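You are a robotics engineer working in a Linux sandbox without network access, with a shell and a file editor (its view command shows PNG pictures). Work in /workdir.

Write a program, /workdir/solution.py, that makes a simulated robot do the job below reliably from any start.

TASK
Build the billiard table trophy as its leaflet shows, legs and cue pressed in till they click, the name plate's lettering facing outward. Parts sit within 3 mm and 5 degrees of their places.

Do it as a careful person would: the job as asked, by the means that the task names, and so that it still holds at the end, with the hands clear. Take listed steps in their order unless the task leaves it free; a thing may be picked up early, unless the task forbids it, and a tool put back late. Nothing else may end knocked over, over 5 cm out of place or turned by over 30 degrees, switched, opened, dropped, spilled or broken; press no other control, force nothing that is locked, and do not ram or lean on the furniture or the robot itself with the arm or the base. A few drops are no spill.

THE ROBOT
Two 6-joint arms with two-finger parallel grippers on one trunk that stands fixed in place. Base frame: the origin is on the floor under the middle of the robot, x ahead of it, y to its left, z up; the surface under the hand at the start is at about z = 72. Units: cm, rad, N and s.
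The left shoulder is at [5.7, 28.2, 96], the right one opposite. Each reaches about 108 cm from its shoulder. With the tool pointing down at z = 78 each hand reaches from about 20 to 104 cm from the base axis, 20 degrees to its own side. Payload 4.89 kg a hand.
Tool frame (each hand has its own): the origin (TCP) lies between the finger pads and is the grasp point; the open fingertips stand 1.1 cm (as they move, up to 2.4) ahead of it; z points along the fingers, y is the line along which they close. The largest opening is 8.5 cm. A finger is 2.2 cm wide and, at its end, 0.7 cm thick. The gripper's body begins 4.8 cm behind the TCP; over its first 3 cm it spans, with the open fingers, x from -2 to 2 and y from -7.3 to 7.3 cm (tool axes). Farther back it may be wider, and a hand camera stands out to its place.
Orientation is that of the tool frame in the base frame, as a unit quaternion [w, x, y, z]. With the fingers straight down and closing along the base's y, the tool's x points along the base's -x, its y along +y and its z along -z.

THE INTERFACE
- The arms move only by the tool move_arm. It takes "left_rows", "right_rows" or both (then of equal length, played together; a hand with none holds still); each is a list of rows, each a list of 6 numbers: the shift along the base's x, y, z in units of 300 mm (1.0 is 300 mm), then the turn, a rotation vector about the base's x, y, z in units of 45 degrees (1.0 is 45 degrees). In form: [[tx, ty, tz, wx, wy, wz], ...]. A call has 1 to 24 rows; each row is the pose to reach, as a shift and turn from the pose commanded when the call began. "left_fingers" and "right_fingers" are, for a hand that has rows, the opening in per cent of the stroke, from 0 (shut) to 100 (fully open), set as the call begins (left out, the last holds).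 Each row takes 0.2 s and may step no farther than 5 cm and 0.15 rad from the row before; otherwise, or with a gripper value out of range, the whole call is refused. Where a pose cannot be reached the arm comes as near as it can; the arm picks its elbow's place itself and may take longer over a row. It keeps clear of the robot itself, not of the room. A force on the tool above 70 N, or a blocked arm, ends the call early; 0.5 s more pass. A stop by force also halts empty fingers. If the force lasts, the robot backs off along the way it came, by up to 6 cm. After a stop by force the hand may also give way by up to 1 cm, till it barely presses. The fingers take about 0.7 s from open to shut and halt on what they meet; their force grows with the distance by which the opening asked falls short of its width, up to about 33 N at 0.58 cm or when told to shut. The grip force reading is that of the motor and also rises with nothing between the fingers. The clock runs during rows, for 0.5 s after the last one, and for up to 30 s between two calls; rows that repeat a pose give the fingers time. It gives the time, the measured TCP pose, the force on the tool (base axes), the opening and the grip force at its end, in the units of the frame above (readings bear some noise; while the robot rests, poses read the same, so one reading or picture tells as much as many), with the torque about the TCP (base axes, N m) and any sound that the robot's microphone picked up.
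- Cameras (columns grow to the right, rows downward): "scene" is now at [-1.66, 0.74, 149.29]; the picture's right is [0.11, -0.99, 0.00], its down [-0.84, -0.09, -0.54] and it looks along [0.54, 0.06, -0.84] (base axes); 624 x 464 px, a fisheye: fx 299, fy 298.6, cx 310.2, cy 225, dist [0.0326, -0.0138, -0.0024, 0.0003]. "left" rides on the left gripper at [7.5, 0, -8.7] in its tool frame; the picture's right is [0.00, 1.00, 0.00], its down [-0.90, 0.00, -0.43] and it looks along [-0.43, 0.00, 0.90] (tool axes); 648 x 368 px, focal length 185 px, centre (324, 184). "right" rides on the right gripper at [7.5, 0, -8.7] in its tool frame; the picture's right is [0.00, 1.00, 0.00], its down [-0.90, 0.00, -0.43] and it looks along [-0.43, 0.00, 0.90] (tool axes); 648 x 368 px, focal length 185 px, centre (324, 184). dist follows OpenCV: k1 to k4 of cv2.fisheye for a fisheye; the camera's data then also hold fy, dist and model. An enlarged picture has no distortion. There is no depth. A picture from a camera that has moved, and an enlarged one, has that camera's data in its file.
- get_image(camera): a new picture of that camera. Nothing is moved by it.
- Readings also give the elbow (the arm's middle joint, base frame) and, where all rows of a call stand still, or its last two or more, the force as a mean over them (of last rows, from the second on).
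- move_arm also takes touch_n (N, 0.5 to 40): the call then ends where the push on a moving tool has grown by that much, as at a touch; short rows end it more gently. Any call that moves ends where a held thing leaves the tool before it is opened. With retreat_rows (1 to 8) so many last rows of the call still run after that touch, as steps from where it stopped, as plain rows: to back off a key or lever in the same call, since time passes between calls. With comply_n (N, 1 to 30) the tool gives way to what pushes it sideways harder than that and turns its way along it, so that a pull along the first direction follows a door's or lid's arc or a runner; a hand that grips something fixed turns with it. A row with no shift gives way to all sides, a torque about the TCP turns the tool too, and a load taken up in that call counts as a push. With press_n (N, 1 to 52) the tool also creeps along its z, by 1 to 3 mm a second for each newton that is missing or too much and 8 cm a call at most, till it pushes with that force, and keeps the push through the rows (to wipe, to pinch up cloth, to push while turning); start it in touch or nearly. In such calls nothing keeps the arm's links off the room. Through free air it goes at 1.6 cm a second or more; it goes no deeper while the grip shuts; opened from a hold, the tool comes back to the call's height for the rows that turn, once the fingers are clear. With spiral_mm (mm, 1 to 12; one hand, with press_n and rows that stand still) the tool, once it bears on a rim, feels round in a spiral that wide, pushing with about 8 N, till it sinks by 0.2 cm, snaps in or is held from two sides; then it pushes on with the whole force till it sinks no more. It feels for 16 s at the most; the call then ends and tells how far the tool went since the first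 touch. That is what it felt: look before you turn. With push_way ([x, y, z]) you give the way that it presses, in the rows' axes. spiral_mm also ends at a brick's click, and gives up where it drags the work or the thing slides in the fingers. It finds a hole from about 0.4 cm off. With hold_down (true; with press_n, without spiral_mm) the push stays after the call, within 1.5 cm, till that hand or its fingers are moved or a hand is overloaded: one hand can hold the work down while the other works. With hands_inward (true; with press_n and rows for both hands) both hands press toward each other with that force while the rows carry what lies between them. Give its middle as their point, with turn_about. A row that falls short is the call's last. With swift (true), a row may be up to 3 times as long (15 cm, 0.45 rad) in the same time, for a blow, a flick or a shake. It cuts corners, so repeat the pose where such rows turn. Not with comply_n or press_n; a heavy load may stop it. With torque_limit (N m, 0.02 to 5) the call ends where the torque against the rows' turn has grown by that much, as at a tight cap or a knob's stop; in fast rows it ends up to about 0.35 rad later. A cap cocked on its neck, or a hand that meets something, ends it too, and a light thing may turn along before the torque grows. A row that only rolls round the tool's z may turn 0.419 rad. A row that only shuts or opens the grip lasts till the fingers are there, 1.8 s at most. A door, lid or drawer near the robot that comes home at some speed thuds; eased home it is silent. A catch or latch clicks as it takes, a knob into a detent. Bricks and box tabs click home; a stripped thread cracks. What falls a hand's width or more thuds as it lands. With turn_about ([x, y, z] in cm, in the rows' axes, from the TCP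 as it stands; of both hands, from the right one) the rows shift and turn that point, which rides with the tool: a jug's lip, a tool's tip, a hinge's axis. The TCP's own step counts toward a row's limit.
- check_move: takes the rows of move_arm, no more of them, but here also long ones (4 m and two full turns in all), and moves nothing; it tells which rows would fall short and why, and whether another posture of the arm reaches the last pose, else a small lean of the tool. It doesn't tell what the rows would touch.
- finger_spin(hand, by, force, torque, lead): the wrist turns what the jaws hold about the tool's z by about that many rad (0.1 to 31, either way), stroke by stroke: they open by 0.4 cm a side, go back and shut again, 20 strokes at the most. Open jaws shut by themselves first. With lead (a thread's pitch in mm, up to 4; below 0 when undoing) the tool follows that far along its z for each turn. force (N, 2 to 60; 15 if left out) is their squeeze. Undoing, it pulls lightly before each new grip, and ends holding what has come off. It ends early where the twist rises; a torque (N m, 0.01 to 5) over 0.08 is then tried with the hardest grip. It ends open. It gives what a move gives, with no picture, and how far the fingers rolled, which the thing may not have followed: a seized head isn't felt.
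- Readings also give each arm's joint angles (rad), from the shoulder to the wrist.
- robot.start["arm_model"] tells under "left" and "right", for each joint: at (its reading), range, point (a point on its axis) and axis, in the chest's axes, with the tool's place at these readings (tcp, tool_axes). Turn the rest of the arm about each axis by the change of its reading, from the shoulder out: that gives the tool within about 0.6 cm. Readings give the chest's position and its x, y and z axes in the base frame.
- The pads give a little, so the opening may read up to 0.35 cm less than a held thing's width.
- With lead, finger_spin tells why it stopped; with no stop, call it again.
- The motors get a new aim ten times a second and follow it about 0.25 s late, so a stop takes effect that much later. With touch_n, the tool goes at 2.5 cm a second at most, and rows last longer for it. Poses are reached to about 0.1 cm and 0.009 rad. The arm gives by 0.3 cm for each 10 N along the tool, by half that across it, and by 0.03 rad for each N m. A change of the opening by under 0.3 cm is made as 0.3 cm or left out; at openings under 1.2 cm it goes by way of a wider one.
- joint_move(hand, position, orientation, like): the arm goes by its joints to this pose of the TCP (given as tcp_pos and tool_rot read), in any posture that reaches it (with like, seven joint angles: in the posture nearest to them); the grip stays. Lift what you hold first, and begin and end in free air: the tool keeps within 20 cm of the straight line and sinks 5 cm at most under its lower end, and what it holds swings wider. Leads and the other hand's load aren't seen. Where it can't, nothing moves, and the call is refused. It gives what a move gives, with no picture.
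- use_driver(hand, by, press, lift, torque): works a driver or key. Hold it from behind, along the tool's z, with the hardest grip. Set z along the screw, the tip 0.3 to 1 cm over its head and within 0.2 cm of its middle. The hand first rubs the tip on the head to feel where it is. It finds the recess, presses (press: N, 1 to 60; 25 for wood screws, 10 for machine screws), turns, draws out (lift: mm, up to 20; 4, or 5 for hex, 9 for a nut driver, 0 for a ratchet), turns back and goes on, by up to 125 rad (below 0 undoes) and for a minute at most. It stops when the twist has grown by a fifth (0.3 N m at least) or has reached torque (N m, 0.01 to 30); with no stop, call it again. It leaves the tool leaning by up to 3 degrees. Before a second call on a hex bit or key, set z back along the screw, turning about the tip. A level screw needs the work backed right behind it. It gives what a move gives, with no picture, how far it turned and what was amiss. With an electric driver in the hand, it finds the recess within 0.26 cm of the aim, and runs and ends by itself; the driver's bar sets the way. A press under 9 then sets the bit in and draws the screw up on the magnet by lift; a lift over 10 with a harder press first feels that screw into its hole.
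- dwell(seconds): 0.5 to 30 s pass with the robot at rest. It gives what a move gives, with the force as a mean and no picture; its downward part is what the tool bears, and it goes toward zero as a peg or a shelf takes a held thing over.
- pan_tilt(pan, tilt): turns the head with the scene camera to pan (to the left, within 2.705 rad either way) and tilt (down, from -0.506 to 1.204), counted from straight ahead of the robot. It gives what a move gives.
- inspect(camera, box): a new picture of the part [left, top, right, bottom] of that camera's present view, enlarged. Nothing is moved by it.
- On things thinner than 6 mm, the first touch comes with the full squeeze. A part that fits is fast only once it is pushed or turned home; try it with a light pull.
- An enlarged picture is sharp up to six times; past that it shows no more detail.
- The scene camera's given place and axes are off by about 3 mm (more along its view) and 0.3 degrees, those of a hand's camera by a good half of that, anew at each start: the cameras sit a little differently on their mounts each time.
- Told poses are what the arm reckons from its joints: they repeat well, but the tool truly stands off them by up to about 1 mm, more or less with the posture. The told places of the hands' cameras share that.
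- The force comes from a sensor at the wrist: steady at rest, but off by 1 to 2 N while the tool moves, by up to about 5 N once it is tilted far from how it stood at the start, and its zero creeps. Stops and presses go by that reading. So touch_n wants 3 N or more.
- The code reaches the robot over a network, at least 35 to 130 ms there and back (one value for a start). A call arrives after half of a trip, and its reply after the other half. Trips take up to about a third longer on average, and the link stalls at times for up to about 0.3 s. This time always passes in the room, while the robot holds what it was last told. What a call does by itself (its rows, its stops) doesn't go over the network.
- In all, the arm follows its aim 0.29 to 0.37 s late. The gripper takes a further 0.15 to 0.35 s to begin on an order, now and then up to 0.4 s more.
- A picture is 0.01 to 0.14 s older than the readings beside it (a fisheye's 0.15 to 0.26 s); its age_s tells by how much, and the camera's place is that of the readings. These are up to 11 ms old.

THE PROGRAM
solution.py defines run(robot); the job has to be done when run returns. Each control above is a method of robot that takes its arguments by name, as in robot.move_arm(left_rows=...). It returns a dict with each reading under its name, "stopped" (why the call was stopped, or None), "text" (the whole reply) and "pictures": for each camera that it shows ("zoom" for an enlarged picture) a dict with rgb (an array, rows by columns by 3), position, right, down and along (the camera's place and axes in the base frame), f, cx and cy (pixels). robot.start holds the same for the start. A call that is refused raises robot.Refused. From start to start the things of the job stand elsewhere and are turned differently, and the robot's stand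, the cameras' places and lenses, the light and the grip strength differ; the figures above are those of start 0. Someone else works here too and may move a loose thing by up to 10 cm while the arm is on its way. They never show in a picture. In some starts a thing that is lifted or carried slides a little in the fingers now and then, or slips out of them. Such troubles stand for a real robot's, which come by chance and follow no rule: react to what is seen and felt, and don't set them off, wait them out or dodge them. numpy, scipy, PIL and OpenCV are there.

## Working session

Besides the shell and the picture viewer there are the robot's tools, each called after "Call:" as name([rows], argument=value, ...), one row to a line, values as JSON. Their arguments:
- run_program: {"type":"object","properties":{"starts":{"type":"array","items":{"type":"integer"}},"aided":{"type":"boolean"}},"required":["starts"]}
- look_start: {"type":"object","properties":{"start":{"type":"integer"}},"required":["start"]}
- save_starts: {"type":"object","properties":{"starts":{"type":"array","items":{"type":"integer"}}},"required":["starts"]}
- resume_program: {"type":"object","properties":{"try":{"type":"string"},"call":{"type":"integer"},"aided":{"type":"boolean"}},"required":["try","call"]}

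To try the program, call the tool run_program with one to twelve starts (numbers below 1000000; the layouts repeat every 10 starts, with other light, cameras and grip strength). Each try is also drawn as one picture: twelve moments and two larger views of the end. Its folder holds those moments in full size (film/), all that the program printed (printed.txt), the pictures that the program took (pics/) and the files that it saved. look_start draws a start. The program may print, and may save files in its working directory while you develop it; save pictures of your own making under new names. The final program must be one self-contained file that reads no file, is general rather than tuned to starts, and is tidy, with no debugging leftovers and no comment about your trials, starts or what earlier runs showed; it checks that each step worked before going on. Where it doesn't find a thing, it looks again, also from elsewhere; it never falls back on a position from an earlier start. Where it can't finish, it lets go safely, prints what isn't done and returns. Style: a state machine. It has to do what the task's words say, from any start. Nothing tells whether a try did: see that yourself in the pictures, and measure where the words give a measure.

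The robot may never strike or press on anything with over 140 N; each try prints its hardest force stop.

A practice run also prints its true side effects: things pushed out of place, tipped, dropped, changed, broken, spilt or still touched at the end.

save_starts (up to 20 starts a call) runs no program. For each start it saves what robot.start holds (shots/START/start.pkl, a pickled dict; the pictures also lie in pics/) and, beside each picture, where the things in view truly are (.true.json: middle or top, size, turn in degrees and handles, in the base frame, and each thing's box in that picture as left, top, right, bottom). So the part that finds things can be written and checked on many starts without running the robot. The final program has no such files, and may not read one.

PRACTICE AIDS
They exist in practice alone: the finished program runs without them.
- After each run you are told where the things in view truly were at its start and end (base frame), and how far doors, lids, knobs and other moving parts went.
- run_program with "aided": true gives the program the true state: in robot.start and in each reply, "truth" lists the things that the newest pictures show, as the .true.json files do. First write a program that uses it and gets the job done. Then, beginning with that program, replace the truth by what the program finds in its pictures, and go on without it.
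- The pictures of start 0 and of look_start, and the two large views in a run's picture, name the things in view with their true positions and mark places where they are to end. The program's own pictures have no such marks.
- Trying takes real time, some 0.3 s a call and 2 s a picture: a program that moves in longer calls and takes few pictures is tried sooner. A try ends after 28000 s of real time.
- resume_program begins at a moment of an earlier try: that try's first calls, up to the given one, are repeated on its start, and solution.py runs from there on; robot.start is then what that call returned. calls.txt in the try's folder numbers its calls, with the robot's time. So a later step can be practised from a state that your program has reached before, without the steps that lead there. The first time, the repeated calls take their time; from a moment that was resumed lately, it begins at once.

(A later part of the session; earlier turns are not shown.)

Call:
run_program(starts=[58,59,60,61,62,63,64,65,66,67])

```text
start 58: the program ran to its end; ended at 1059 s after 669 calls; force stops 0; side effects: none; picture: runs/035_start58/film.png
truly, at the start (base frame, cm): marble trophy plinth middle [68.2, 4.7, 73.3], turned -90.0 degrees; pinned trophy beam middle [54.4, -19.6, 73.9], turned -180.0 degrees; end slate middle [86.1, 15.8, 72.4], turned -88.0 degrees; short cushion rail middle [96.4, -22.1, 72.7], turned -86.0 degrees; long cushion rail middle [66.4, -18.5, 72.7], turned -87.0 degrees; pinned trophy beam middle [53.4, -7.5, 73.9], turned 84.0 degrees; end slate middle [85.1, -8.5, 72.4], turned -86.0 degrees; short cushion rail middle [83.8, -26.5, 72.7], turned 64.0 degrees; long cushion rail middle [73.0, -18.3, 72.7], turned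 -84.0 degrees; middle slate middle [84.8, 4.7, 72.4], turned -84.0 degrees; white trophy ball middle [53.4, 38.8, 73.1], turned -92.0 degrees; red trophy ball middle [83.9, 2.6, 74.0], turned 122.0 degrees; yellow trophy ball middle [79.1, 43.9, 73.1], turned -160.0 degrees; brass name plate middle [79.8, 27.5, 74.3], turned -90.0 degrees; turned trophy leg middle [50.0, 9.8, 73.1], turned -49.0 degrees; turned trophy leg middle [50.9, 17.1, 73.1], turned 16.0 degrees
truly, at the end (base frame, cm): marble trophy plinth middle [68.2, 4.7, 73.3], turned -90.0 degrees; pinned trophy beam middle [65.2, 4.7, 80.5], turned -90.0 degrees; end slate middle [69.6, -1.3, 80.6], turned -90.0 degrees; short cushion rail middle [69.7, -3.3, 81.8], turned -90.0 degrees; long cushion rail middle [73.8, 4.7, 81.8], turned -90.0 degrees; pinned trophy beam middle [74.0, 4.7, 80.5], turned 90.0 degrees; end slate middle [69.6, 10.6, 80.6], turned 90.0 degrees; short cushion rail middle [69.7, 12.7, 81.8], turned 90.0 degrees; long cushion rail middle [65.4, 4.7, 81.8], turned 90.0 degrees; middle slate middle [69.6, 4.7, 80.6], turned -90.0 degrees; white trophy ball middle [71.0, 9.6, 81.9], turned -114.0 degrees; red trophy ball middle [69.6, 4.7, 81.9], turned -59.0 degrees; yellow trophy ball middle [68.2, -0.3, 81.9], turned -134.0 degrees; brass name plate middle [61.8, 4.7, 75.1], turned -90.0 degrees; turned trophy leg middle [74.0, -1.9, 76.5], turned 141.0 degrees; turned trophy leg middle [74.0, 11.3, 76.5], turned 165.0 degrees
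middle slate: the red ball has to be moved first
rear rail: it has been moved
white ball: no grip
The trophy is built.

start 59: the program ran to its end; ended at 940 s after 629 calls; force stops 0; side effects: none; picture: runs/035_start59/film.png
truly, at the start (base frame, cm): marble trophy plinth middle [78.7, 5.4, 73.3], turned -92.0 degrees; pinned trophy beam middle [63.0, -17.0, 73.9], turned -148.0 degrees; end slate middle [95.0, 13.9, 72.4], turned -90.0 degrees; short cushion rail middle [94.9, -7.7, 72.7], turned 165.0 degrees; long cushion rail middle [78.5, -21.4, 72.7], turned -92.0 degrees; pinned trophy beam middle [74.3, -20.0, 73.9], turned -90.0 degrees; end slate middle [58.4, 3.1, 72.4], turned -134.0 degrees; short cushion rail middle [97.6, -22.1, 72.7], turned -158.0 degrees; long cushion rail middle [86.4, -21.1, 72.7], turned -95.0 degrees; middle slate middle [94.8, 2.8, 72.4], turned -87.0 degrees; white trophy ball middle [62.3, 29.3, 73.1], turned 155.0 degrees; red trophy ball middle [98.3, 22.5, 73.1], turned 7.0 degrees; yellow trophy ball middle [61.9, 19.4, 73.1], turned 58.0 degrees; brass name plate middle [89.3, 27.0, 74.3], turned -90.0 degrees; turned trophy leg middle [71.6, 31.4, 75.7], turned -90.0 degrees; turned trophy leg middle [63.4, -2.5, 73.1], turned -48.0 degrees
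truly, at the end (base frame, cm): marble trophy plinth middle [78.7, 5.4, 73.3], turned -92.0 degrees; pinned trophy beam middle [84.5, 5.2, 80.5], turned -92.0 degrees; end slate middle [80.0, -0.6, 80.6], turned -92.0 degrees; short cushion rail middle [80.4, 13.3, 81.8], turned 88.0 degrees; long cushion rail middle [84.3, 5.2, 81.8], turned -92.0 degrees; pinned trophy beam middle [75.7, 5.5, 80.5], turned -92.0 degrees; end slate middle [80.3, 11.3, 80.6], turned 88.0 degrees; short cushion rail middle [79.9, -2.6, 81.8], turned -92.0 degrees; long cushion rail middle [76.0, 5.5, 81.8], turned 88.0 degrees; middle slate middle [80.2, 5.3, 80.6], turned -92.0 degrees; white trophy ball middle [81.6, 10.3, 81.9], turned -124.0 degrees; red trophy ball middle [80.2, 5.3, 81.9], turned 8.0 degrees; yellow trophy ball middle [78.6, 0.4, 81.9], turned 150.0 degrees; brass name plate middle [72.3, 5.6, 75.1], turned -92.0 degrees; turned trophy leg middle [84.7, 11.8, 76.5], turned -171.0 degrees; turned trophy leg middle [75.5, -1.1, 76.5], turned 100.0 degrees
left slate: it moved in the fingers
left slate: slipped out of the fingers
The trophy is built.

start 60: the program ran to its end; ended at 934 s after 584 calls; force stops 0; side effects: none; picture: runs/035_start60/film.png
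truly, at the start (base frame, cm): marble trophy plinth middle [69.5, 10.7, 73.3], turned -89.0 degrees; pinned trophy beam middle [50.9, -12.8, 73.9], turned 172.0 degrees; end slate middle [85.8, 18.6, 72.4], turned -85.0 degrees; short cushion rail middle [89.7, -15.3, 72.7], turned -171.0 degrees; long cushion rail middle [83.2, -15.6, 72.7], turned -84.0 degrees; pinned trophy beam middle [51.3, -0.5, 73.9], turned 47.0 degrees; end slate middle [85.1, -0.7, 72.4], turned -91.0 degrees; short cushion rail middle [65.1, -10.2, 72.7], turned -162.0 degrees; long cushion rail middle [75.2, -16.2, 72.7], turned -108.0 degrees; middle slate middle [85.0, 9.7, 72.4], turned -90.0 degrees; white trophy ball middle [56.3, 18.4, 73.1], turned 32.0 degrees; red trophy ball middle [87.3, 47.1, 73.1], turned -170.0 degrees; yellow trophy ball middle [75.9, 29.5, 74.9], turned -114.0 degrees; brass name plate middle [79.8, 32.5, 74.3], turned -90.0 degrees; turned trophy leg middle [64.4, 42.7, 73.1], turned 62.0 degrees; turned trophy leg middle [49.3, 32.4, 73.1], turned 145.0 degrees
truly, at the end (base frame, cm): marble trophy plinth middle [69.5, 10.7, 73.3], turned -89.0 degrees; pinned trophy beam middle [66.5, 10.6, 80.5], turned -89.0 degrees; end slate middle [70.8, 16.6, 80.6], turned 91.0 degrees; short cushion rail middle [71.1, 2.6, 81.8], turned -89.0 degrees; long cushion rail middle [66.7, 10.6, 81.8], turned 91.0 degrees; pinned trophy beam middle [75.3, 10.7, 80.5], turned 91.0 degrees; end slate middle [71.0, 4.6, 80.6], turned -89.0 degrees; short cushion rail middle [70.7, 18.6, 81.8], turned 91.0 degrees; long cushion rail middle [75.1, 10.7, 81.8], turned -89.0 degrees; middle slate middle [70.9, 10.6, 80.6], turned 91.0 degrees; white trophy ball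 middle [72.2, 15.7, 81.9], turned 121.0 degrees; red trophy ball middle [70.9, 10.6, 81.9], turned 41.0 degrees; yellow trophy ball middle [69.6, 5.6, 81.9], turned -28.0 degrees; brass name plate middle [63.1, 10.5, 75.1], turned -89.0 degrees; turned trophy leg middle [66.6, 4.0, 76.5], turned 171.0 degrees; turned trophy leg middle [75.2, 17.4, 76.5], turned 175.0 degrees
The trophy is built.

start 61: the program ran to its end; ended at 1020 s after 669 calls; force stops 0; side effects: none; picture: runs/035_start61/film.png
truly, at the start (base frame, cm): marble trophy plinth middle [67.2, 4.8, 73.3], turned -93.0 degrees; pinned trophy beam middle [47.7, -2.8, 73.9], turned 87.0 degrees; end slate middle [83.9, 14.9, 72.4], turned -101.0 degrees; short cushion rail middle [89.2, -22.3, 72.7], turned 173.0 degrees; long cushion rail middle [70.7, -19.4, 72.7], turned -99.0 degrees; pinned trophy beam middle [60.8, -21.0, 73.9], turned 114.0 degrees; end slate middle [86.0, -7.8, 72.4], turned -81.0 degrees; short cushion rail middle [82.1, -21.8, 72.7], turned -171.0 degrees; long cushion rail middle [75.9, -19.5, 72.7], turned -90.0 degrees; middle slate middle [85.6, 2.6, 72.4], turned -86.0 degrees; white trophy ball middle [79.1, 3.6, 73.1], turned 110.0 degrees; red trophy ball middle [60.0, 20.3, 73.1], turned 163.0 degrees; yellow trophy ball middle [77.5, 35.0, 74.9], turned 6.0 degrees; brass name plate middle [79.8, 27.5, 74.3], turned -90.0 degrees; turned trophy leg middle [89.7, 21.7, 73.1], turned -90.0 degrees; turned trophy leg middle [91.7, 32.1, 73.1], turned -71.0 degrees
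truly, at the end (base frame, cm): marble trophy plinth middle [67.2, 4.8, 73.3], turned -93.0 degrees; pinned trophy beam middle [64.3, 5.0, 80.5], turned -93.0 degrees; end slate middle [68.3, -1.2, 80.6], turned -93.0 degrees; short cushion rail middle [69.0, 12.8, 81.8], turned 88.0 degrees; long cushion rail middle [64.5, 4.9, 81.8], turned 87.0 degrees; pinned trophy beam middle [73.0, 4.6, 80.5], turned -93.0 degrees; end slate middle [68.9, 10.8, 80.6], turned 88.0 degrees; short cushion rail middle [68.3, -3.3, 81.8], turned -93.0 degrees; long cushion rail middle [72.8, 4.5, 81.8], turned -93.0 degrees; middle slate middle [68.7, 4.8, 80.6], turned 88.0 degrees; white trophy ball middle [70.3, 9.7, 81.9], turned 79.0 degrees; red trophy ball middle [68.7, 4.8, 81.9], turned 85.0 degrees; yellow trophy ball middle [67.0, -0.2, 81.9], turned 79.0 degrees; brass name plate middle [60.9, 5.1, 75.1], turned -93.0 degrees; turned trophy leg middle [64.5, 11.6, 76.5], turned 169.0 degrees; turned trophy leg middle [63.9, -1.6, 76.5], turned 170.0 degrees
front left leg: the leg has to be moved first
front right leg: the leg has to be moved first
The trophy is built.

start 62: the program ran to its end; ended at 1009 s after 660 calls; force stops 0; side effects: none; picture: runs/035_start62/film.png
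truly, at the start (base frame, cm): marble trophy plinth middle [63.2, -0.3, 73.3], turned -90.0 degrees; pinned trophy beam middle [42.4, -0.3, 73.9], turned -103.0 degrees; end slate middle [79.3, 8.7, 72.4], turned -100.0 degrees; short cushion rail middle [76.8, -26.4, 72.7], turned 10.0 degrees; long cushion rail middle [63.8, -26.2, 72.7], turned -91.0 degrees; pinned trophy beam middle [50.2, -25.2, 73.9], turned -80.0 degrees; end slate middle [80.1, -12.1, 72.4], turned -91.0 degrees; short cushion rail middle [86.9, -27.9, 72.7], turned 164.0 degrees; long cushion rail middle [70.1, -25.6, 72.7], turned -99.0 degrees; middle slate middle [79.8, -2.5, 72.4], turned -88.0 degrees; white trophy ball middle [77.4, 27.7, 74.9], turned 39.0 degrees; red trophy ball middle [83.6, -5.0, 74.0], turned 117.0 degrees; yellow trophy ball middle [50.5, 37.0, 73.1], turned 115.0 degrees; brass name plate middle [77.6, 20.8, 74.3], turned -90.0 degrees; turned trophy leg middle [73.9, 8.1, 74.0], turned -96.0 degrees; turned trophy leg middle [36.9, 14.7, 73.1], turned 136.0 degrees
truly, at the end (base frame, cm): marble trophy plinth middle [63.2, -0.3, 73.3], turned -90.0 degrees; pinned trophy beam middle [60.2, -0.3, 80.5], turned 90.0 degrees; end slate middle [64.5, -6.3, 80.6], turned -90.0 degrees; short cushion rail middle [64.7, 7.7, 81.8], turned 90.0 degrees; long cushion rail middle [60.4, -0.3, 81.8], turned 90.0 degrees; pinned trophy beam middle [69.0, -0.3, 80.5], turned -90.0 degrees; end slate middle [64.6, 5.7, 80.6], turned 90.0 degrees; short cushion rail middle [64.6, -8.3, 81.8], turned -90.0 degrees; long cushion rail middle [68.8, -0.4, 81.8], turned -90.0 degrees; middle slate middle [64.6, -0.3, 80.6], turned -90.0 degrees; white trophy ball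 middle [66.0, 4.7, 81.9], turned 172.0 degrees; red trophy ball middle [64.6, -0.3, 81.9], turned -58.0 degrees; yellow trophy ball middle [63.1, -5.3, 81.9], turned 158.0 degrees; brass name plate middle [56.8, -0.3, 75.1], turned -90.0 degrees; turned trophy leg middle [60.2, -6.9, 76.5], turned 137.0 degrees; turned trophy leg middle [60.2, 6.3, 76.5], turned 175.0 degrees
front right leg: not found
right slate: not where it was
middle slate: the red ball has to be moved first
The trophy is built.

start 63: the program ran to its end; ended at 990 s after 668 calls; force stops 0; side effects: none; picture: runs/035_start63/film.png
truly, at the start (base frame, cm): marble trophy plinth middle [68.2, 4.7, 73.3], turned -90.0 degrees; pinned trophy beam middle [64.1, -19.3, 73.9], turned -75.0 degrees; end slate middle [85.3, 12.5, 72.4], turned -91.0 degrees; short cushion rail middle [84.2, -16.9, 72.7], turned 69.0 degrees; long cushion rail middle [71.4, -19.7, 72.7], turned -93.0 degrees; pinned trophy beam middle [45.4, -8.2, 73.9], turned 62.0 degrees; end slate middle [83.6, -5.5, 72.4], turned 177.0 degrees; short cushion rail middle [85.3, -26.6, 72.7], turned -154.0 degrees; long cushion rail middle [75.9, -19.5, 72.7], turned -90.0 degrees; middle slate middle [85.0, 4.7, 72.4], turned -90.0 degrees; white trophy ball middle [90.4, 13.7, 74.0], turned 67.0 degrees; red trophy ball middle [86.0, 11.5, 74.0], turned -140.0 degrees; yellow trophy ball middle [79.5, 37.1, 73.1], turned 178.0 degrees; brass name plate middle [80.1, 25.0, 74.3], turned -90.0 degrees; turned trophy leg middle [54.8, 21.2, 73.1], turned -180.0 degrees; turned trophy leg middle [56.3, 6.0, 73.1], turned -53.0 degrees
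truly, at the end (base frame, cm): marble trophy plinth middle [68.2, 4.7, 73.3], turned -90.0 degrees; pinned trophy beam middle [65.2, 4.7, 80.5], turned 90.0 degrees; end slate middle [69.6, -1.4, 80.6], turned -90.0 degrees; short cushion rail middle [69.6, -3.4, 81.8], turned -90.0 degrees; long cushion rail middle [73.8, 4.6, 81.8], turned -90.0 degrees; pinned trophy beam middle [74.0, 4.7, 80.5], turned -90.0 degrees; end slate middle [69.6, 10.6, 80.6], turned 90.0 degrees; short cushion rail middle [69.6, 12.7, 81.8], turned 90.0 degrees; long cushion rail middle [65.4, 4.6, 81.8], turned 90.0 degrees; middle slate middle [69.6, 4.7, 80.6], turned -90.0 degrees; white trophy ball middle [71.0, 9.6, 81.9], turned -155.0 degrees; red trophy ball middle [69.6, 4.7, 81.9], turned 38.0 degrees; yellow trophy ball middle [68.2, -0.4, 81.9], turned -106.0 degrees; brass name plate middle [61.8, 4.7, 75.1], turned -90.0 degrees; turned trophy leg middle [74.0, 11.3, 76.5], turned 173.0 degrees; turned trophy leg middle [65.2, 11.3, 76.5], turned 175.0 degrees
rear beam: it moved in the fingers
rear beam: slipped out of the fingers
right slate: the red ball has to be moved first
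right slate: the white ball has to be moved first
The trophy is built.

start 64: the program ran to its end; ended at 998 s after 650 calls; force stops 0; side effects: none; picture: runs/035_start64/film.png
truly, at the start (base frame, cm): marble trophy plinth middle [74.2, -0.3, 73.3], turned -89.0 degrees; pinned trophy beam middle [65.5, -24.5, 73.9], turned -90.0 degrees; end slate middle [90.0, 8.9, 72.4], turned -90.0 degrees; short cushion rail middle [88.4, -28.7, 72.7], turned 6.0 degrees; long cushion rail middle [48.6, -14.0, 72.7], turned -162.0 degrees; pinned trophy beam middle [71.8, -25.7, 73.9], turned 80.0 degrees; end slate middle [90.1, -12.7, 72.4], turned -86.0 degrees; short cushion rail middle [54.7, -26.9, 72.7], turned -11.0 degrees; long cushion rail middle [81.0, -26.0, 72.7], turned -96.0 degrees; middle slate middle [90.2, -2.8, 72.4], turned -88.0 degrees; white trophy ball middle [62.6, 17.9, 73.1], turned -125.0 degrees; red trophy ball middle [93.1, 17.9, 73.1], turned 135.0 degrees; yellow trophy ball middle [90.8, 3.2, 73.1], turned 98.0 degrees; brass name plate middle [84.8, 22.5, 74.3], turned -90.0 degrees; turned trophy leg middle [53.4, 4.0, 73.1], turned 176.0 degrees; turned trophy leg middle [52.2, 13.2, 73.1], turned -174.0 degrees
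truly, at the end (base frame, cm): marble trophy plinth middle [74.2, -0.3, 73.3], turned -89.0 degrees; pinned trophy beam middle [80.0, -0.2, 80.5], turned -89.0 degrees; end slate middle [75.8, -6.3, 80.6], turned -88.0 degrees; short cushion rail middle [75.8, -8.3, 81.8], turned -88.0 degrees; long cushion rail middle [71.4, -0.4, 81.8], turned 91.0 degrees; pinned trophy beam middle [71.2, -0.4, 80.5], turned 92.0 degrees; end slate middle [75.4, 5.7, 80.6], turned 91.0 degrees; short cushion rail middle [75.4, 7.7, 81.8], turned 92.0 degrees; long cushion rail middle [79.9, -0.1, 81.8], turned -89.0 degrees; middle slate middle [75.6, -0.3, 80.6], turned -89.0 degrees; white trophy ball middle [76.9, 4.7, 81.9], turned -129.0 degrees; red trophy ball middle [75.6, -0.3, 81.9], turned 94.0 degrees; yellow trophy ball middle [74.4, -5.3, 81.9], turned -5.0 degrees; brass name plate middle [67.8, -0.5, 75.1], turned -89.0 degrees; turned trophy leg middle [80.2, -6.8, 76.5], turned 160.0 degrees; turned trophy leg middle [71.1, 6.2, 76.5], turned -43.0 degrees
rear right leg: it has been moved
front right leg: not where it was
The trophy is built.

start 65: the program ran to its end; ended at 1587 s after 1201 calls; force stops 0; side effects: none; picture: runs/035_start65/film.png
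truly, at the start (base frame, cm): marble trophy plinth middle [79.1, 10.9, 73.3], turned -86.0 degrees; pinned trophy beam middle [66.1, -12.0, 73.9], turned 11.0 degrees; end slate middle [95.8, 18.8, 72.4], turned -85.0 degrees; short cushion rail middle [69.2, -20.1, 72.7], turned -91.0 degrees; long cushion rail middle [80.4, -16.9, 72.7], turned -91.0 degrees; pinned trophy beam middle [53.9, -2.2, 73.9], turned 28.0 degrees; end slate middle [95.0, 0.5, 72.4], turned -90.0 degrees; short cushion rail middle [95.9, -10.0, 72.7], turned 66.0 degrees; long cushion rail middle [86.7, -15.2, 72.7], turned -91.0 degrees; middle slate middle [95.4, 8.2, 72.4], turned -88.0 degrees; white trophy ball middle [103.4, 37.0, 73.1], turned -10.0 degrees; red trophy ball middle [60.1, 20.0, 73.1], turned -30.0 degrees; yellow trophy ball middle [83.1, 26.9, 74.9], turned -17.0 degrees; brass name plate middle [91.4, 32.8, 74.3], turned -85.0 degrees; turned trophy leg middle [73.3, 35.6, 75.7], turned -85.0 degrees; turned trophy leg middle [62.0, 12.3, 73.1], turned 94.0 degrees
truly, at the end (base frame, cm): marble trophy plinth middle [79.1, 10.9, 73.3], turned -86.0 degrees; pinned trophy beam middle [76.0, 10.8, 81.1], turned -87.0 degrees; end slate middle [80.2, 17.1, 80.8], turned 92.0 degrees; short cushion rail middle [69.2, -20.1, 72.7], turned -91.0 degrees; long cushion rail middle [80.4, -16.9, 72.7], turned -91.0 degrees; pinned trophy beam middle [84.9, 11.2, 80.5], turned 93.0 degrees; end slate middle [56.8, 5.1, 72.4], turned -135.0 degrees; short cushion rail middle [95.9, -10.0, 72.7], turned 66.0 degrees; long cushion rail middle [86.7, -15.2, 72.7], turned -91.0 degrees; middle slate middle [95.4, 8.2, 72.4], turned -88.0 degrees; white trophy ball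 middle [103.4, 37.0, 73.1], turned -10.0 degrees; red trophy ball middle [60.1, 20.0, 73.1], turned -30.0 degrees; yellow trophy ball middle [83.1, 26.9, 74.9], turned -17.0 degrees; brass name plate middle [91.4, 32.8, 74.3], turned -85.0 degrees; turned trophy leg middle [75.7, 17.3, 76.5], turned -176.0 degrees; turned trophy leg middle [85.3, 4.7, 76.5], turned 165.0 degrees
rear right leg: not where it was
right slate: it moved in the fingers
right slate: slipped out of the fingers
right slate: not found
right slate: the end slate has to be moved first
right slate: it has slid in the fingers
right slate: it has slid in the fingers
right slate: not to be made out over the work
right slate: it has slid in the fingers
right slate: not to be made out over the work
right slate: it has slid in the fingers
right slate: it has slid in the fingers
right slate: not to be made out over the work
right slate: it has slid in the fingers
right slate: it has slid in the fingers
right slate: not to be made out over the work
Not done: right slate, middle slate, left rail, right rail, rear rail, front rail, white ball, red ball, yellow ball, cue, name plate

start 66: the program ran to its end; ended at 1024 s after 653 calls; force stops 0; side effects: none; picture: runs/035_start66/film.png
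truly, at the start (base frame, cm): marble trophy plinth middle [68.2, -0.3, 73.3], turned -90.0 degrees; pinned trophy beam middle [47.8, -18.8, 73.9], turned -26.0 degrees; end slate middle [83.9, 7.8, 72.4], turned -94.0 degrees; short cushion rail middle [80.6, -23.1, 72.7], turned -3.0 degrees; long cushion rail middle [71.6, -25.0, 72.7], turned -91.0 degrees; pinned trophy beam middle [65.1, -26.2, 73.9], turned -93.0 degrees; end slate middle [84.5, -10.2, 72.4], turned 75.0 degrees; short cushion rail middle [91.3, -31.3, 72.7], turned 126.0 degrees; long cushion rail middle [75.6, -25.5, 72.7], turned -90.0 degrees; middle slate middle [85.3, -0.7, 72.4], turned -91.0 degrees; white trophy ball middle [81.7, -8.7, 74.0], turned -37.0 degrees; red trophy ball middle [51.3, 12.6, 73.1], turned 83.0 degrees; yellow trophy ball middle [75.4, 25.8, 74.9], turned -118.0 degrees; brass name plate middle [79.8, 22.5, 74.3], turned -90.0 degrees; turned trophy leg middle [96.1, 25.9, 73.1], turned -16.0 degrees; turned trophy leg middle [57.2, 18.8, 73.1], turned 138.0 degrees
truly, at the end (base frame, cm): marble trophy plinth middle [68.2, -0.3, 73.3], turned -90.0 degrees; pinned trophy beam middle [65.2, -0.3, 80.5], turned 90.0 degrees; end slate middle [69.5, 5.7, 80.6], turned 90.0 degrees; short cushion rail middle [69.6, 7.7, 81.8], turned 90.0 degrees; long cushion rail middle [65.3, -0.3, 81.8], turned 90.0 degrees; pinned trophy beam middle [74.0, -0.3, 80.5], turned 90.0 degrees; end slate middle [69.6, -6.3, 80.6], turned -90.0 degrees; short cushion rail middle [69.6, -8.3, 81.8], turned -90.0 degrees; long cushion rail middle [73.8, -0.3, 81.8], turned -90.0 degrees; middle slate middle [69.6, -0.2, 80.6], turned 90.0 degrees; white trophy ball middle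 [70.9, 4.7, 81.9], turned 101.0 degrees; red trophy ball middle [69.6, -0.2, 81.9], turned 130.0 degrees; yellow trophy ball middle [68.2, -5.3, 81.9], turned -30.0 degrees; brass name plate middle [61.8, -0.3, 75.1], turned -90.0 degrees; turned trophy leg middle [65.2, 6.3, 76.5], turned 180.0 degrees; turned trophy leg middle [74.0, -6.9, 76.5], turned 161.0 degrees
front right leg: the leg has to be moved first
right slate: the white ball has to be moved first
The trophy is built.

start 67: the program ran to its end; ended at 1141 s after 711 calls; force stops 0; side effects: none; picture: runs/035_start67/film.png
truly, at the start (base frame, cm): marble trophy plinth middle [68.2, -5.3, 73.3], turned -90.0 degrees; pinned trophy beam middle [59.9, -27.9, 73.9], turned -92.0 degrees; end slate middle [85.8, 3.7, 72.4], turned -91.0 degrees; short cushion rail middle [80.1, -28.8, 72.7], turned -2.0 degrees; long cushion rail middle [41.3, -10.4, 72.7], turned -50.0 degrees; pinned trophy beam middle [64.8, -29.4, 73.9], turned -81.0 degrees; end slate middle [84.4, -15.8, 72.4], turned 155.0 degrees; short cushion rail middle [94.0, -32.1, 72.7], turned 87.0 degrees; long cushion rail middle [73.4, -30.0, 72.7], turned 72.0 degrees; middle slate middle [84.1, -4.9, 72.4], turned -87.0 degrees; red trophy ball middle [88.6, 29.0, 73.1], turned -129.0 degrees; yellow trophy ball middle [51.8, 3.3, 73.1], turned 90.0 degrees; brass name plate middle [79.8, 17.5, 74.3], turned -90.0 degrees; turned trophy leg middle [91.8, 22.1, 73.1], turned 89.0 degrees; turned trophy leg middle [66.3, 8.9, 73.1], turned -111.0 degrees; turned trophy leg middle [86.3, 9.0, 73.1], turned 73.0 degrees
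truly, at the end (base frame, cm): marble trophy plinth middle [68.2, -5.3, 73.3], turned -90.0 degrees; pinned trophy beam middle [74.0, -5.3, 80.5], turned 90.0 degrees; end slate middle [69.6, -11.2, 80.6], turned -90.0 degrees; short cushion rail middle [69.7, 2.8, 81.8], turned 90.0 degrees; long cushion rail middle [65.4, -5.3, 81.8], turned 90.0 degrees; pinned trophy beam middle [65.2, -5.3, 80.5], turned -90.0 degrees; end slate middle [69.7, 0.8, 80.6], turned 90.0 degrees; short cushion rail middle [69.6, -13.3, 81.8], turned -90.0 degrees; long cushion rail middle [73.9, -5.2, 81.8], turned -90.0 degrees; middle slate middle [69.7, -5.3, 80.6], turned -90.0 degrees; white trophy ball middle [71.1, -0.2, 81.9], turned -80.0 degrees; red trophy ball middle [69.7, -5.3, 81.9], turned 174.0 degrees; yellow trophy ball middle [68.2, -10.2, 81.9], turned 176.0 degrees; brass name plate middle [61.8, -5.3, 75.1], turned -90.0 degrees; turned trophy leg middle [65.2, 1.3, 76.5], turned -144.0 degrees; turned trophy leg middle [65.2, -11.9, 76.5], turned 129.0 degrees
rear right leg: no free grip from here
rear right leg: the leg has to be moved first
front left leg: the leg has to be moved first
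front right leg: the leg has to be moved first
front right leg: the leg has to be moved first
The trophy is built.
```

```bash
cd /workdir; for d in runs/035_*; do echo $d $(grep -c 'HEARD snap' $d/log.txt) $(grep -c ' STOP' $d/log.txt); done; grep -n 'CHOOSE right slate' runs/035_start65/log.txt | head -3; awk '/CHOOSE left slate/{f=1} f' runs/035_start65/log.txt | head -190 | cut -c1-200
```

```text
runs/035_start58 5 0
runs/035_start59 5 1
runs/035_start60 5 0
runs/035_start61 5 0
runs/035_start62 5 0
runs/035_start63 5 1
runs/035_start64 5 0
runs/035_start65 4 1
runs/035_start66 5 0
runs/035_start67 5 0
246:292 431.4 == CHOOSE right slate
266:322 474.5 == CHOOSE right slate
274:337 497.9 == CHOOSE right slate
265 392.1 == CHOOSE left slate
265 392.1   pick left end slate (95.42 18.73 74.34 | -180.0 -11.9 5.1) cost 2.26
265 392.1 == APPROACH 
268 397.4   turned 0.67
268 397.4   near end slate (95.79 18.70 71.92 | 0.2 0.0 -84.8) merit 0.97 moved [ 0.16 -0.06 -0.09] free 0.98 [-0. -0.  0.]
268 397.4   pick (95.55 18.67 74.35 | -180.0 -12.2 5.2) cost 2.27 open 6.86 None
268 397.4 == GRASP 
274 405.3   there 0.98 0.87 [0.03 0.   0.01]
275 407.2   down (-0.00 0.00 0.04 | -0.1 -0.2 -0.3) width 6.01 5.96 31.60 [0.7, -1.5, 1.3]
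276 409.2 == CARRY 
277 409.2   held 0 [0.98 0.98 0.98] (0.04 0.02 0.03 | 0.0 0.0 0.2)
277 409.2   place (80.46 16.98 82.60 | -180.0 -12.0 -176.3) drop 0 cost 0.14
279 418.0 == ALIGN 
280 418.0   held 0 [0.94 0.94 0.94] (-0.14 -0.06 -0.06 | 0.2 -0.2 0.1)
281 418.0   work q 0.91 moved (0.01 -0.01 -0.04 | 0.0 -0.0 -0.1)
284 422.2   aligned [-0.01  0.    2.71 -0.01  0.01  2.71]
284 422.2 == INSERT 
285 426.1     touch  [-0.2, 0.4, 0.8] [0.04, -0.01, 0.04]
285 426.1   insert 4.00 left 0.01 [0.01 0.02 0.   0.01 0.   0.01] [-0.2, 0.4, 0.8]
286 426.1   held 0 [0.96 0.96 0.96] (0.02 0.03 0.02 | 0.0 0.1 0.1)
287 426.1   work q 0.92 moved (-0.02 -0.00 -0.03 | 0.0 0.0 0.0)
287 426.1   gauged [ 0.    0.01 -0.   -0.    0.02  0.02]
287 426.1 == RELEASE 
289 430.3 == CHECK 
292 431.4   work q 0.90 moved (0.02 0.05 0.02 | 0.0 -0.0 -0.0)
292 431.4   placed (0.02 0.01 -0.02 | 0.8 -0.5 -0.0) merit 0.90 [-0.01  0.02 -0.05 -0.01  0.02  0.06]
292 431.4 == CHOOSE right slate
292 431.4   pick right end slate (94.38 0.48 74.43 | 180.0 23.9 -175.2) cost 5.72
292 431.4 == APPROACH 
297 443.5   turned 0.69
297 443.5   near end slate (94.94 0.60 72.06 | -0.2 0.1 -90.0) merit 0.96 moved [0.08 0.08 0.05] free 0.96 [-0. -0.  0.]
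297 443.5   pick (94.46 0.55 74.48 | 179.9 23.8 -175.1) cost 5.30 open 7.11 None
297 443.5 == GRASP 
304 452.6   there 0.93 0.91 [ 0.02 -0.01 -0.07]
305 454.6   down (-0.03 0.06 -0.01 | -0.2 0.1 0.1) width 6.07 5.96 31.50 [-0.4, -0.9, 1.0]
306 456.6 == CARRY 
307 456.6   held 0 [0.9 0.9 0.9] (-0.00 0.00 0.11 | 2.1 -0.3 4.1)
307 456.6   place (80.41 4.91 82.71 | 179.9 23.8 -171.9) drop 0 cost 0.25
308 459.9     STOP stopped in row 14 (right hand): the held thing left the tool; the commanded pose is now the measured one [-0.2, -0.5, 0.2] [0.08, -0.03, 0.03]
308 459.9 !! it moved in the fingers
308 459.9 == RECOVER 
310 463.1 !! slipped out of the fingers
310 463.1 == SEARCH 
310 463.1   vantage [80.87  5.04 72.  ] left (79.78 6.71 86.00 | 180.0 0.0 -57.0)
322 474.5   gone middle slate (95.41 8.33 72.02 | -0.0 0.1 -87.8) 0.25
322 474.5   found end slate (81.28 6.59 75.22 | -1.8 -0.6 -86.8) 0.31
322 474.5 == CHOOSE right slate
322 474.5 == STUDY 
326 488.8   studied 0.02 0.06
326 488.8   rested (80.97 7.80 76.37 | 0.1 -38.7 -89.3) 0.03
326 488.8   study end slate (81.01 7.70 73.85 | 23.0 2.8 -87.3) 0.06 moved [-0.46  1.07 -1.41] 0.44
326 488.8 == SEARCH 
326 488.8   vantage [81.3  6.6 72. ] left (85.83 12.86 83.84 | -180.0 -25.0 -125.9)
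337 497.9   found end slate (80.72 16.80 80.98 | -0.1 0.2 93.4) 0.43
337 497.9 == CHOOSE right slate
337 497.9 == STUDY 
341 508.8   studied 0.91 0.91
341 508.8   rested (80.21 16.99 81.02 | -0.7 0.9 93.4) 0.28
341 508.8   study end slate (80.16 16.98 80.06 | 0.7 0.2 93.3) 0.91 moved [-0.55  0.18 -0.92] 0.01
341 508.8 == SEARCH 
341 508.8   vantage [80.72 16.8  72.  ] left (81.10 14.84 86.00 | 180.0 0.0 101.1)
351 512.6   doubt end slate (80.51 17.16 81.09 | -0.0 0.1 93.3) 0.22
351 512.6   doubt end slate (80.50 17.16 81.08 | -0.0 0.1 93.3) 0.22
351 512.6   doubt end slate (79.76 17.11 81.05 | 0.0 0.1 93.3) 0.21
351 512.6   doubt end slate (80.51 17.16 81.10 | 0.0 -0.1 -86.7) 0.21
351 512.6 == CHOOSE right slate
351 512.6 == SEARCH 
351 512.6   vantage [94.48  0.58 72.  ] left (87.32 4.20 86.00 | 180.0 0.0 162.8)
361 518.8   found middle slate (95.48 8.13 71.91 | -0.3 0.1 -88.0) 0.46
361 518.8   found end slate (83.20 3.65 74.61 | 0.0 -0.2 3.8) 0.27
361 518.8 == CHOOSE right slate
361 518.8 == STUDY 
367 539.0   studied 0.02 0.12
367 539.0   rested (84.34 3.94 77.68 | 13.5 -48.5 -1.2) 0.02
367 539.0   study end slate (84.70 4.69 73.95 | 4.2 3.3 3.8) 0.12 moved [ 1.53  1.01 -0.65] 0.09
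367 539.0 == SEARCH 
367 539.0   vantage [83.2   3.65 72.  ] right (82.28 5.12 86.00 | 180.0 0.0 -88.0)
377 542.9   found end slate (83.66 7.98 75.06 | 2.0 -2.8 93.0) 0.27
377 542.9 == CHOOSE right slate
377 542.9 == STUDY 
384 564.6   studied 0.03 0.09
384 564.6   rested (81.25 5.65 76.58 | -0.8 -42.3 -86.8) 0.02
384 564.6   study end slate (80.93 5.67 73.50 | 2.1 1.0 -87.9) 0.09 moved [-2.76 -2.3  -1.56] 3.13
384 564.6 == SEARCH 
384 564.6   vantage [83.67  7.96 72.  ] left (85.61 7.45 86.00 | 180.0 0.0 165.4)
394 570.3   found end slate (84.26 1.27 75.26 | 10.4 -5.3 7.3) 0.50
394 570.3 == CHOOSE right slate
394 570.3 == STUDY 
399 588.7   studied 0.01 0.09
399 588.7   rested (84.32 3.52 78.69 | -10.4 -46.1 13.2) 0.03
399 588.7   study end slate (84.87 4.60 75.06 | 25.3 2.4 3.5) 0.09 moved [ 0.67  3.23 -0.23] 0.30
399 588.7 == SEARCH 
399 588.7   vantage [84.23  1.18 72.  ] right (83.35 2.68 86.00 | 180.0 0.0 -89.7)
409 592.6   found end slate (96.98 10.44 72.82 | -1.4 -2.7 -176.6) 0.37
409 592.6 == CHOOSE right slate
409 592.6 == STUDY 
415 611.7   studied 0.08 0.08
415 611.7   rested (97.43 10.66 72.68 | 7.2 -0.0 -177.9) 0.05
415 611.7   study end slate (97.63 10.69 72.09 | -0.9 1.0 -177.6) 0.08 moved [ 0.62  0.26 -0.72] 0.07
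415 611.7 == SEARCH 
415 611.7   vantage [97.   10.43 72.  ] left (90.45 12.97 86.00 | 180.0 0.0 168.9)
425 617.4   gone short rail (95.89 -9.73 72.07 | -0.1 -0.1 156.1) 0.24
425 617.4   doubt end slate (94.45 8.33 73.87 | -8.2 -1.4 -89.1) 0.25
425 617.4   doubt end slate (95.17 8.22 72.98 | 0.3 -0.4 -87.9) 0.25
425 617.4   doubt end slate (94.78 8.17 72.78 | -0.0 -0.0 -87.9) 0.23
425 617.4   doubt end slate (94.78 8.17 72.78 | -0.0 -0.0 -87.9) 0.23
425 617.4 == CHOOSE right slate
425 617.4 !! not found
425 617.4 == SURVEY 
436 629.4   doubt end slate (79.06 16.90 81.02 | 0.5 -0.1 93.3) 0.84
436 629.4   doubt end slate (79.06 16.90 81.02 | 0.6 0.0 93.3) 0.84
436 629.4   doubt end slate (79.07 16.90 81.02 | 0.6 0.0 93.3) 0.84
436 629.4   doubt end slate (79.08 16.90 81.02 | 0.5 0.1 93.3) 0.83
436 629.4    ene(79 17 81)58 shl(96 -10 73)87
436 629.4 == CHOOSE right slate
436 629.4 == STUDY 
440 643.8   studied 0.59 0.91
440 643.8   rested (80.07 17.05 80.98 | -0.0 -0.0 92.6) 0.26
440 643.8   study end slate (80.12 16.97 80.14 | 0.3 1.0 93.3) 0.91 moved [ 1.    0.08 -0.88] 3.14
440 643.8 == SEARCH 
440 643.8   vantage [79.12 16.91 72.  ] left (81.05 17.56 83.84 | -180.0 -25.0 171.0)
450 650.4   found end slate (80.37 16.90 81.01 | -0.0 0.1 93.3) 0.31
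450 650.4 == CHOOSE right slate
450 650.4 == STUDY 
454 659.9   studied 0.89 0.90
454 659.9   rested (80.18 16.90 80.99 | 0.0 -0.0 93.3) 0.25
454 659.9   study end slate (80.17 17.00 80.15 | 0.4 -2.7 93.3) 0.89 moved [-0.2   0.08 -0.86] 0.05
454 659.9 == SEARCH 
454 659.9   vantage [80.37 16.9  72.  ] left (80.39 18.16 83.84 | -180.0 -25.0 171.2)
464 666.5   doubt end slate (80.35 16.94 81.05 | 0.0 -0.0 93.3) 0.39
464 666.5   doubt end slate (80.35 16.94 81.06 | 0.0 -0.0 93.3) 0.38
464 666.5   doubt end slate (80.35 16.94 81.06 | 0.0 -0.0 93.3) 0.38
464 666.5   doubt end slate (80.36 16.93 81.08 | 0.0 -0.0 93.3) 0.38
464 666.5   found end slate (80.37 16.93 81.15 | -0.0 -0.0 -86.7) 0.34
464 666.5 == CHOOSE right slate
464 666.5 == STUDY 
468 675.6   studied 0.69 0.94
468 675.6   rested (80.18 16.98 80.95 | -0.0 0.0 93.4) 0.28
468 675.6   study end slate (80.16 16.99 80.09 | 0.9 0.5 93.4) 0.94 moved [-0.2   0.06 -1.06] 3.14
468 675.6 == SEARCH 
468 675.6   vantage [80.37 16.93 72.  ] left (78.66 15.89 86.00 | 180.0 0.0 31.2)
478 678.1   gone long rail (86.82 -15.13 72.05 | 0.1 -0.1 89.0) 0.16
478 678.1   found end slate (95.26 8.87 72.80 | 0.0 -0.0 92.1) 0.26
478 678.1 == CHOOSE right slate
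478 678.1 == STUDY 
482 691.4   studied 0.44 0.47
482 691.4   rested (95.23 8.24 72.84 | -0.2 0.0 92.2) 0.22
482 691.4   study end slate (95.50 8.13 71.89 | 0.2 1.5 91.0) 0.44 moved [ 0.24 -0.72 -0.9 ] 0.03
482 691.4 == SEARCH 
482 691.4   vantage [95.26  8.87 72.  ] left (89.71 11.20 86.00 | 180.0 0.0 167.7)
492 696.9   gone short rail (95.85 -9.84 72.01 | 0.0 0.0 156.0) 0.38
492 696.9   found end slate (94.94 8.15 73.02 | -5.6 -0.7 -88.4) 0.39
492 696.9 == CHOOSE right slate
492 696.9 == STUDY 
496 707.5   studied 0.32 0.41
496 707.5   rested (95.20 8.22 72.81 | -0.7 0.2 -87.9) 0.20
496 707.5   study end slate (95.47 8.06 71.93 | -0.6 -0.1 -87.9) 0.41 moved [ 0.49 -0.09 -1.09] 0.09
496 707.5 == SEARCH 
496 707.5   vantage [94.99  8.15 72.  ] left (89.45 10.54 86.00 | 180.0 0.0 167.3)
506 713.3   found end slate (84.02 -4.62 72.59 | 5.6 7.0 90.0) 0.31
506 713.3 == CHOOSE right slate
506 713.3 == STUDY 
510 724.5   studied 0.00 0.00
510 724.5   rested (82.07 -3.63 73.30 | -0.0 26.4 -86.5) 0.00
510 724.5   study end slate (82.07 -3.63 73.30 | -0.0 26.4 -86.5) 0.00 moved [-1.98  0.74  0.66] 3.05
510 724.5 == SEARCH 
510 724.5   vantage [84.07 -4.57 72.  ] left (83.34 -3.80 86.00 | -180.0 0.0 157.7)
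520 730.2   found end slate (92.61 8.11 73.78 | -1.8 0.4 -87.2) 0.30
520 730.2   found long rail (86.90 -15.32 71.94 | 0.1 -0.0 88.9) 0.53
520 730.2   found short rail (95.97 -9.94 71.99 | -0.0 -0.1 155.9) 0.60
520 730.2 == CHOOSE right slate
520 730.2 == STUDY 
524 741.5   studied 0.12 0.33
524 741.5   rested (95.20 8.15 72.82 | 0.7 -0.2 93.0) 0.21
524 741.5   study end slate (94.65 8.01 72.36 | 20.7 1.8 91.9) 0.33 moved [ 2.18 -0.08 -1.45] 3.12
524 741.5 == SEARCH 
524 741.5   vantage [92.62  8.11 72.  ] left (88.98 9.82 86.00 | 180.0 0.0 166.9)
534 747.4   found end slate (82.32 0.01 74.97 | -1.2 -5.5 179.8) 0.32
534 747.4 == CHOOSE right slate
534 747.4 == STUDY 
539 766.2   studied 0.01 0.11
539 766.2   rested (83.10 4.51 78.72 | 15.8 52.2 -161.1) 0.03
539 766.2   study end slate (83.60 4.80 76.35 | -17.3 5.1 -172.8) 0.11 moved [1.22 4.67 1.36] 0.36
539 766.2 == SEARCH 
539 766.2   vantage [82.36 -0.   72.  ] right (81.36 -1.73 86.00 | 180.0 0.0 60.0)
550 774.6   doubt end slate (81.68 2.61 74.60 | 0.0 -0.0 93.3) 0.20
550 774.6   doubt end slate (81.75 2.61 74.59 | -0.0 -0.0 93.3) 0.19
550 774.6   doubt end slate (81.89 2.76 75.52 | -2.5 -16.4 94.7) 0.19
550 774.6   doubt end slate (92.85 4.81 73.52 | 10.2 -2.7 60.2) 0.18
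550 774.6 == CHOOSE right slate
```

```bash
cd /workdir; awk '$1>=550' runs/035_start65/log.txt | head -130 | cut -c1-170
```

```text
550 774.6   doubt end slate (81.68 2.61 74.60 | 0.0 -0.0 93.3) 0.20
550 774.6   doubt end slate (81.75 2.61 74.59 | -0.0 -0.0 93.3) 0.19
550 774.6   doubt end slate (81.89 2.76 75.52 | -2.5 -16.4 94.7) 0.19
550 774.6   doubt end slate (92.85 4.81 73.52 | 10.2 -2.7 60.2) 0.18
550 774.6 == CHOOSE right slate
550 774.6 == SEARCH 
550 774.6   vantage [79.07 16.9  72.  ] left (81.00 17.56 83.84 | -180.0 -25.0 171.0)
561 788.3   doubt end slate (80.42 16.85 80.99 | 0.1 -0.0 93.3) 0.30
561 788.3   doubt end slate (80.43 16.84 81.06 | 0.1 -0.0 93.3) 0.30
561 788.3   doubt end slate (80.44 16.84 81.09 | 0.0 -0.1 93.3) 0.30
561 788.3   doubt end slate (80.44 16.84 81.08 | 0.1 -0.1 93.3) 0.30
561 788.3 == CHOOSE right slate
561 788.3 == SEARCH 
561 788.3   vantage [79.07 16.9  72.  ] left (81.00 17.56 83.84 | -180.0 -25.0 171.0)
571 792.7   doubt end slate (80.43 16.87 81.10 | -0.0 0.0 93.3) 0.32
571 792.7   doubt end slate (80.40 16.89 80.99 | 0.0 0.0 93.3) 0.32
571 792.7   doubt end slate (80.42 16.88 81.08 | -0.0 0.0 93.3) 0.31
571 792.7   doubt end slate (80.40 16.88 81.00 | 0.0 0.0 93.3) 0.31
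571 792.7 == CHOOSE right slate
571 792.7 == SEARCH 
571 792.7   vantage [79.08 16.9  72.  ] left (81.01 17.56 83.84 | 180.0 -25.0 171.0)
581 796.9   doubt end slate (80.38 16.88 81.03 | 0.0 0.0 93.3) 0.31
581 796.9   doubt end slate (80.39 16.88 81.07 | 0.0 -0.0 93.3) 0.30
581 796.9   doubt end slate (80.40 16.87 81.09 | -0.0 -0.0 93.3) 0.30
581 796.9   doubt end slate (80.40 16.87 81.09 | -0.0 0.0 93.3) 0.29
581 796.9 == CHOOSE right slate
581 796.9 == SEARCH 
581 796.9   vantage [79.08 16.9  72.  ] left (81.01 17.56 83.84 | 180.0 -25.0 171.0)
591 801.0   doubt end slate (80.40 16.88 81.11 | 0.0 0.0 93.3) 0.31
591 801.0   doubt end slate (80.38 16.89 81.00 | 0.0 0.1 93.3) 0.31
591 801.0   doubt end slate (80.41 16.87 81.16 | -0.0 -0.0 -86.7) 0.30
591 801.0   doubt end slate (80.41 16.87 81.16 | -0.0 -0.0 -86.7) 0.30
591 801.0 == CHOOSE right slate
591 801.0 == SEARCH 
591 801.0   vantage [98.  20.5 72. ] left (92.70 20.04 86.00 | 180.0 0.0 105.0)
601 807.8   found end slate (82.94 15.28 81.23 | -0.1 0.2 3.3) 0.36
601 807.8 == CHOOSE right slate
601 807.8 == STUDY 
605 819.9   studied 0.16 0.16
605 819.9   rested (82.68 14.75 81.08 | 0.1 0.1 3.1) 0.13
605 819.9   study end slate (82.65 14.75 80.42 | -2.1 0.9 3.1) 0.16 moved [-0.28 -0.51 -0.81] 0.04
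605 819.9 == SEARCH 
605 819.9   vantage [82.94 15.28 72.  ] left (80.12 17.44 83.84 | 180.0 -25.0 170.3)
615 826.6   doubt end slate (80.33 16.86 81.06 | 0.0 0.0 93.3) 0.34
615 826.6   doubt end slate (80.33 16.86 81.07 | 0.0 0.0 93.3) 0.34
615 826.6   doubt end slate (80.33 16.86 81.08 | -0.0 -0.0 93.3) 0.33
615 826.6   doubt end slate (80.34 16.85 81.16 | -0.0 -0.0 -86.7) 0.31
615 826.6 == CHOOSE right slate
615 826.6 == SEARCH 
615 826.6   vantage [82.33 20.5  72.  ] left (82.82 18.56 86.00 | 180.0 0.0 104.0)
625 834.0   doubt end slate (79.83 17.36 81.10 | -0.0 -0.3 93.4) 0.35
625 834.0   doubt end slate (79.83 17.36 81.10 | 0.1 0.2 -86.6) 0.31
625 834.0   doubt end slate (79.83 17.36 81.10 | 0.0 0.3 -86.6) 0.31
625 834.0   doubt end slate (79.83 17.36 81.10 | 0.0 0.2 -86.6) 0.31
625 834.0   found end slate (82.28 15.18 81.10 | 0.1 0.1 3.4) 0.25
625 834.0 == CHOOSE right slate
625 834.0 == STUDY 
629 846.5   studied 0.13 0.14
629 846.5   rested (82.67 14.73 80.96 | 0.1 0.0 3.2) 0.13
629 846.5   study end slate (82.67 14.73 80.96 | 0.1 0.0 3.2) 0.13 moved [ 0.38 -0.45 -0.14] 0.00
629 846.5 == SEARCH 
629 846.5   vantage [82.28 15.18 72.  ] left (82.64 13.21 86.00 | 180.0 0.0 100.2)
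640 854.9   found end slate (94.97 8.53 73.21 | 0.9 2.6 91.8) 0.30
640 854.9 == CHOOSE right slate
640 854.9 == STUDY 
644 865.9   studied 0.44 0.44
644 865.9   rested (95.22 8.24 72.81 | 0.7 -0.2 92.1) 0.21
644 865.9   study end slate (95.48 8.04 71.95 | 0.4 2.5 92.0) 0.44 moved [ 0.5  -0.49 -1.27] 0.01
644 865.9 == SEARCH 
644 865.9   vantage [94.98  8.55 72.  ] left (89.43 10.91 86.00 | 180.0 0.0 167.5)
654 871.6   found end slate (95.14 8.11 72.63 | -3.8 -0.5 -88.2) 0.40
654 871.6 == CHOOSE right slate
654 871.6 == STUDY 
658 880.7   studied 0.41 0.51
658 880.7   rested (95.23 8.25 72.82 | 0.2 0.1 -87.9) 0.24
658 880.7   study end slate (95.52 8.16 71.78 | -0.8 2.7 -87.4) 0.51 moved [ 0.36  0.03 -0.84] 0.08
658 880.7 == SEARCH 
658 880.7   vantage [95.17  8.11 72.  ] left (89.64 10.49 86.00 | -180.0 0.0 167.3)
668 886.4   found end slate (83.92 -4.18 72.87 | 5.6 14.0 90.7) 0.34
668 886.4 == CHOOSE right slate
668 886.4 == STUDY 
672 895.9   studied 0.00 0.00
672 895.9   rested (81.63 -3.83 73.74 | -4.2 7.9 -87.5) 0.00
672 895.9   study end slate (82.23 -4.00 71.29 | 2.5 2.6 -87.3) 0.00 moved [-1.75  0.05 -1.56] 3.10
672 895.9 == SEARCH 
672 895.9   vantage [83.96 -4.07 72.  ] right (85.87 -3.49 86.00 | -180.0 0.0 -162.9)
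684 908.9   doubt end slate (95.05 8.08 72.79 | -0.2 -1.8 92.1) 0.46
684 908.9   doubt end slate (95.08 8.11 72.71 | 0.2 1.7 -87.9) 0.45
684 908.9   doubt end slate (93.67 8.00 72.85 | -0.3 1.9 -87.7) 0.42
684 908.9   doubt end slate (93.52 8.01 72.80 | 0.1 1.8 -87.8) 0.42
684 908.9   found end slate (92.83 8.01 72.74 | 0.2 -1.8 92.3) 0.36
684 908.9 == CHOOSE right slate
684 908.9 == STUDY 
690 929.2   studied 0.17 0.46
690 929.2   rested (95.39 8.24 72.80 | -0.8 0.5 -87.9) 0.24
690 929.2   study end slate (95.51 8.13 71.81 | -0.4 3.4 -87.4) 0.46 moved [ 2.68  0.11 -0.93] 3.14
690 929.2 == SEARCH 
690 929.2   vantage [92.84  8.   72.  ] left (89.19 9.71 86.00 | 180.0 0.0 166.9)
700 935.2   found end slate (82.14 0.71 74.95 | -16.6 -7.6 179.3) 0.34
700 935.2 == CHOOSE right slate
700 935.2 == STUDY 
705 953.5   studied 0.01 0.08
705 953.5   rested (83.21 5.14 77.81 | 1.2 -49.8 6.6) 0.05
705 953.5   study end slate (83.66 5.34 74.97 | 9.9 1.4 3.0) 0.08 moved [1.49 4.68 0.03] 3.05
705 953.5 == SEARCH 
705 953.5   vantage [82.19  0.58 72.  ] left (84.08 -0.09 86.00 | -180.0 0.0 160.4)
717 966.1   found end slate (92.14 4.17 73.78 | 8.1 5.3 93.0) 0.32
717 966.1 == CHOOSE right slate
717 966.1 == STUDY 
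722 978.8   studied 0.00 0.49
722 978.8   rested (95.34 8.09 72.83 | 0.8 -0.2 92.1) 0.21
722 978.8   study end slate (95.52 8.13 71.74 | -1.5 0.7 91.5) 0.49 moved [ 3.31  3.92 -2.04] 0.19
722 978.8 == SEARCH 
722 978.8   vantage [92.2   4.22 72.  ] left (87.71 6.47 86.00 | 180.0 0.0 164.5)
732 984.5   found end slate (83.05 1.60 74.99 | 14.6 2.5 2.6) 0.58
732 984.5 == CHOOSE right slate
732 984.5 == STUDY 
737 1003.4   studied 0.01 0.11
737 1003.4   rested (81.45 2.81 79.34 | -0.4 -16.0 6.0) 0.02
737 1003.4   study end slate (81.47 3.45 77.50 | 44.3 3.5 2.6) 0.11 moved [-1.57  1.65  2.39] 0.52
737 1003.4 == SEARCH 
737 1003.4   vantage [83.08  1.49 72.  ] right (84.07 1.70 86.00 | -180.0 0.0 -159.3)
747 1009.3   found end slate (92.27 8.56 73.86 | 2.4 4.3 93.6) 0.40
747 1009.3 == CHOOSE right slate
747 1009.3 == STUDY 
753 1029.1   studied 0.15 0.37
753 1029.1   rested (95.22 8.22 72.80 | -0.7 0.1 -87.9) 0.26
753 1029.1   study end slate (95.49 8.25 71.98 | -0.7 0.7 -87.9) 0.37 moved [ 3.21 -0.35 -1.88] 3.12
753 1029.1 == SEARCH 
753 1029.1   vantage [92.28  8.59 72.  ] left (89.57 9.94 86.00 | 180.0 0.0 167.2)
```

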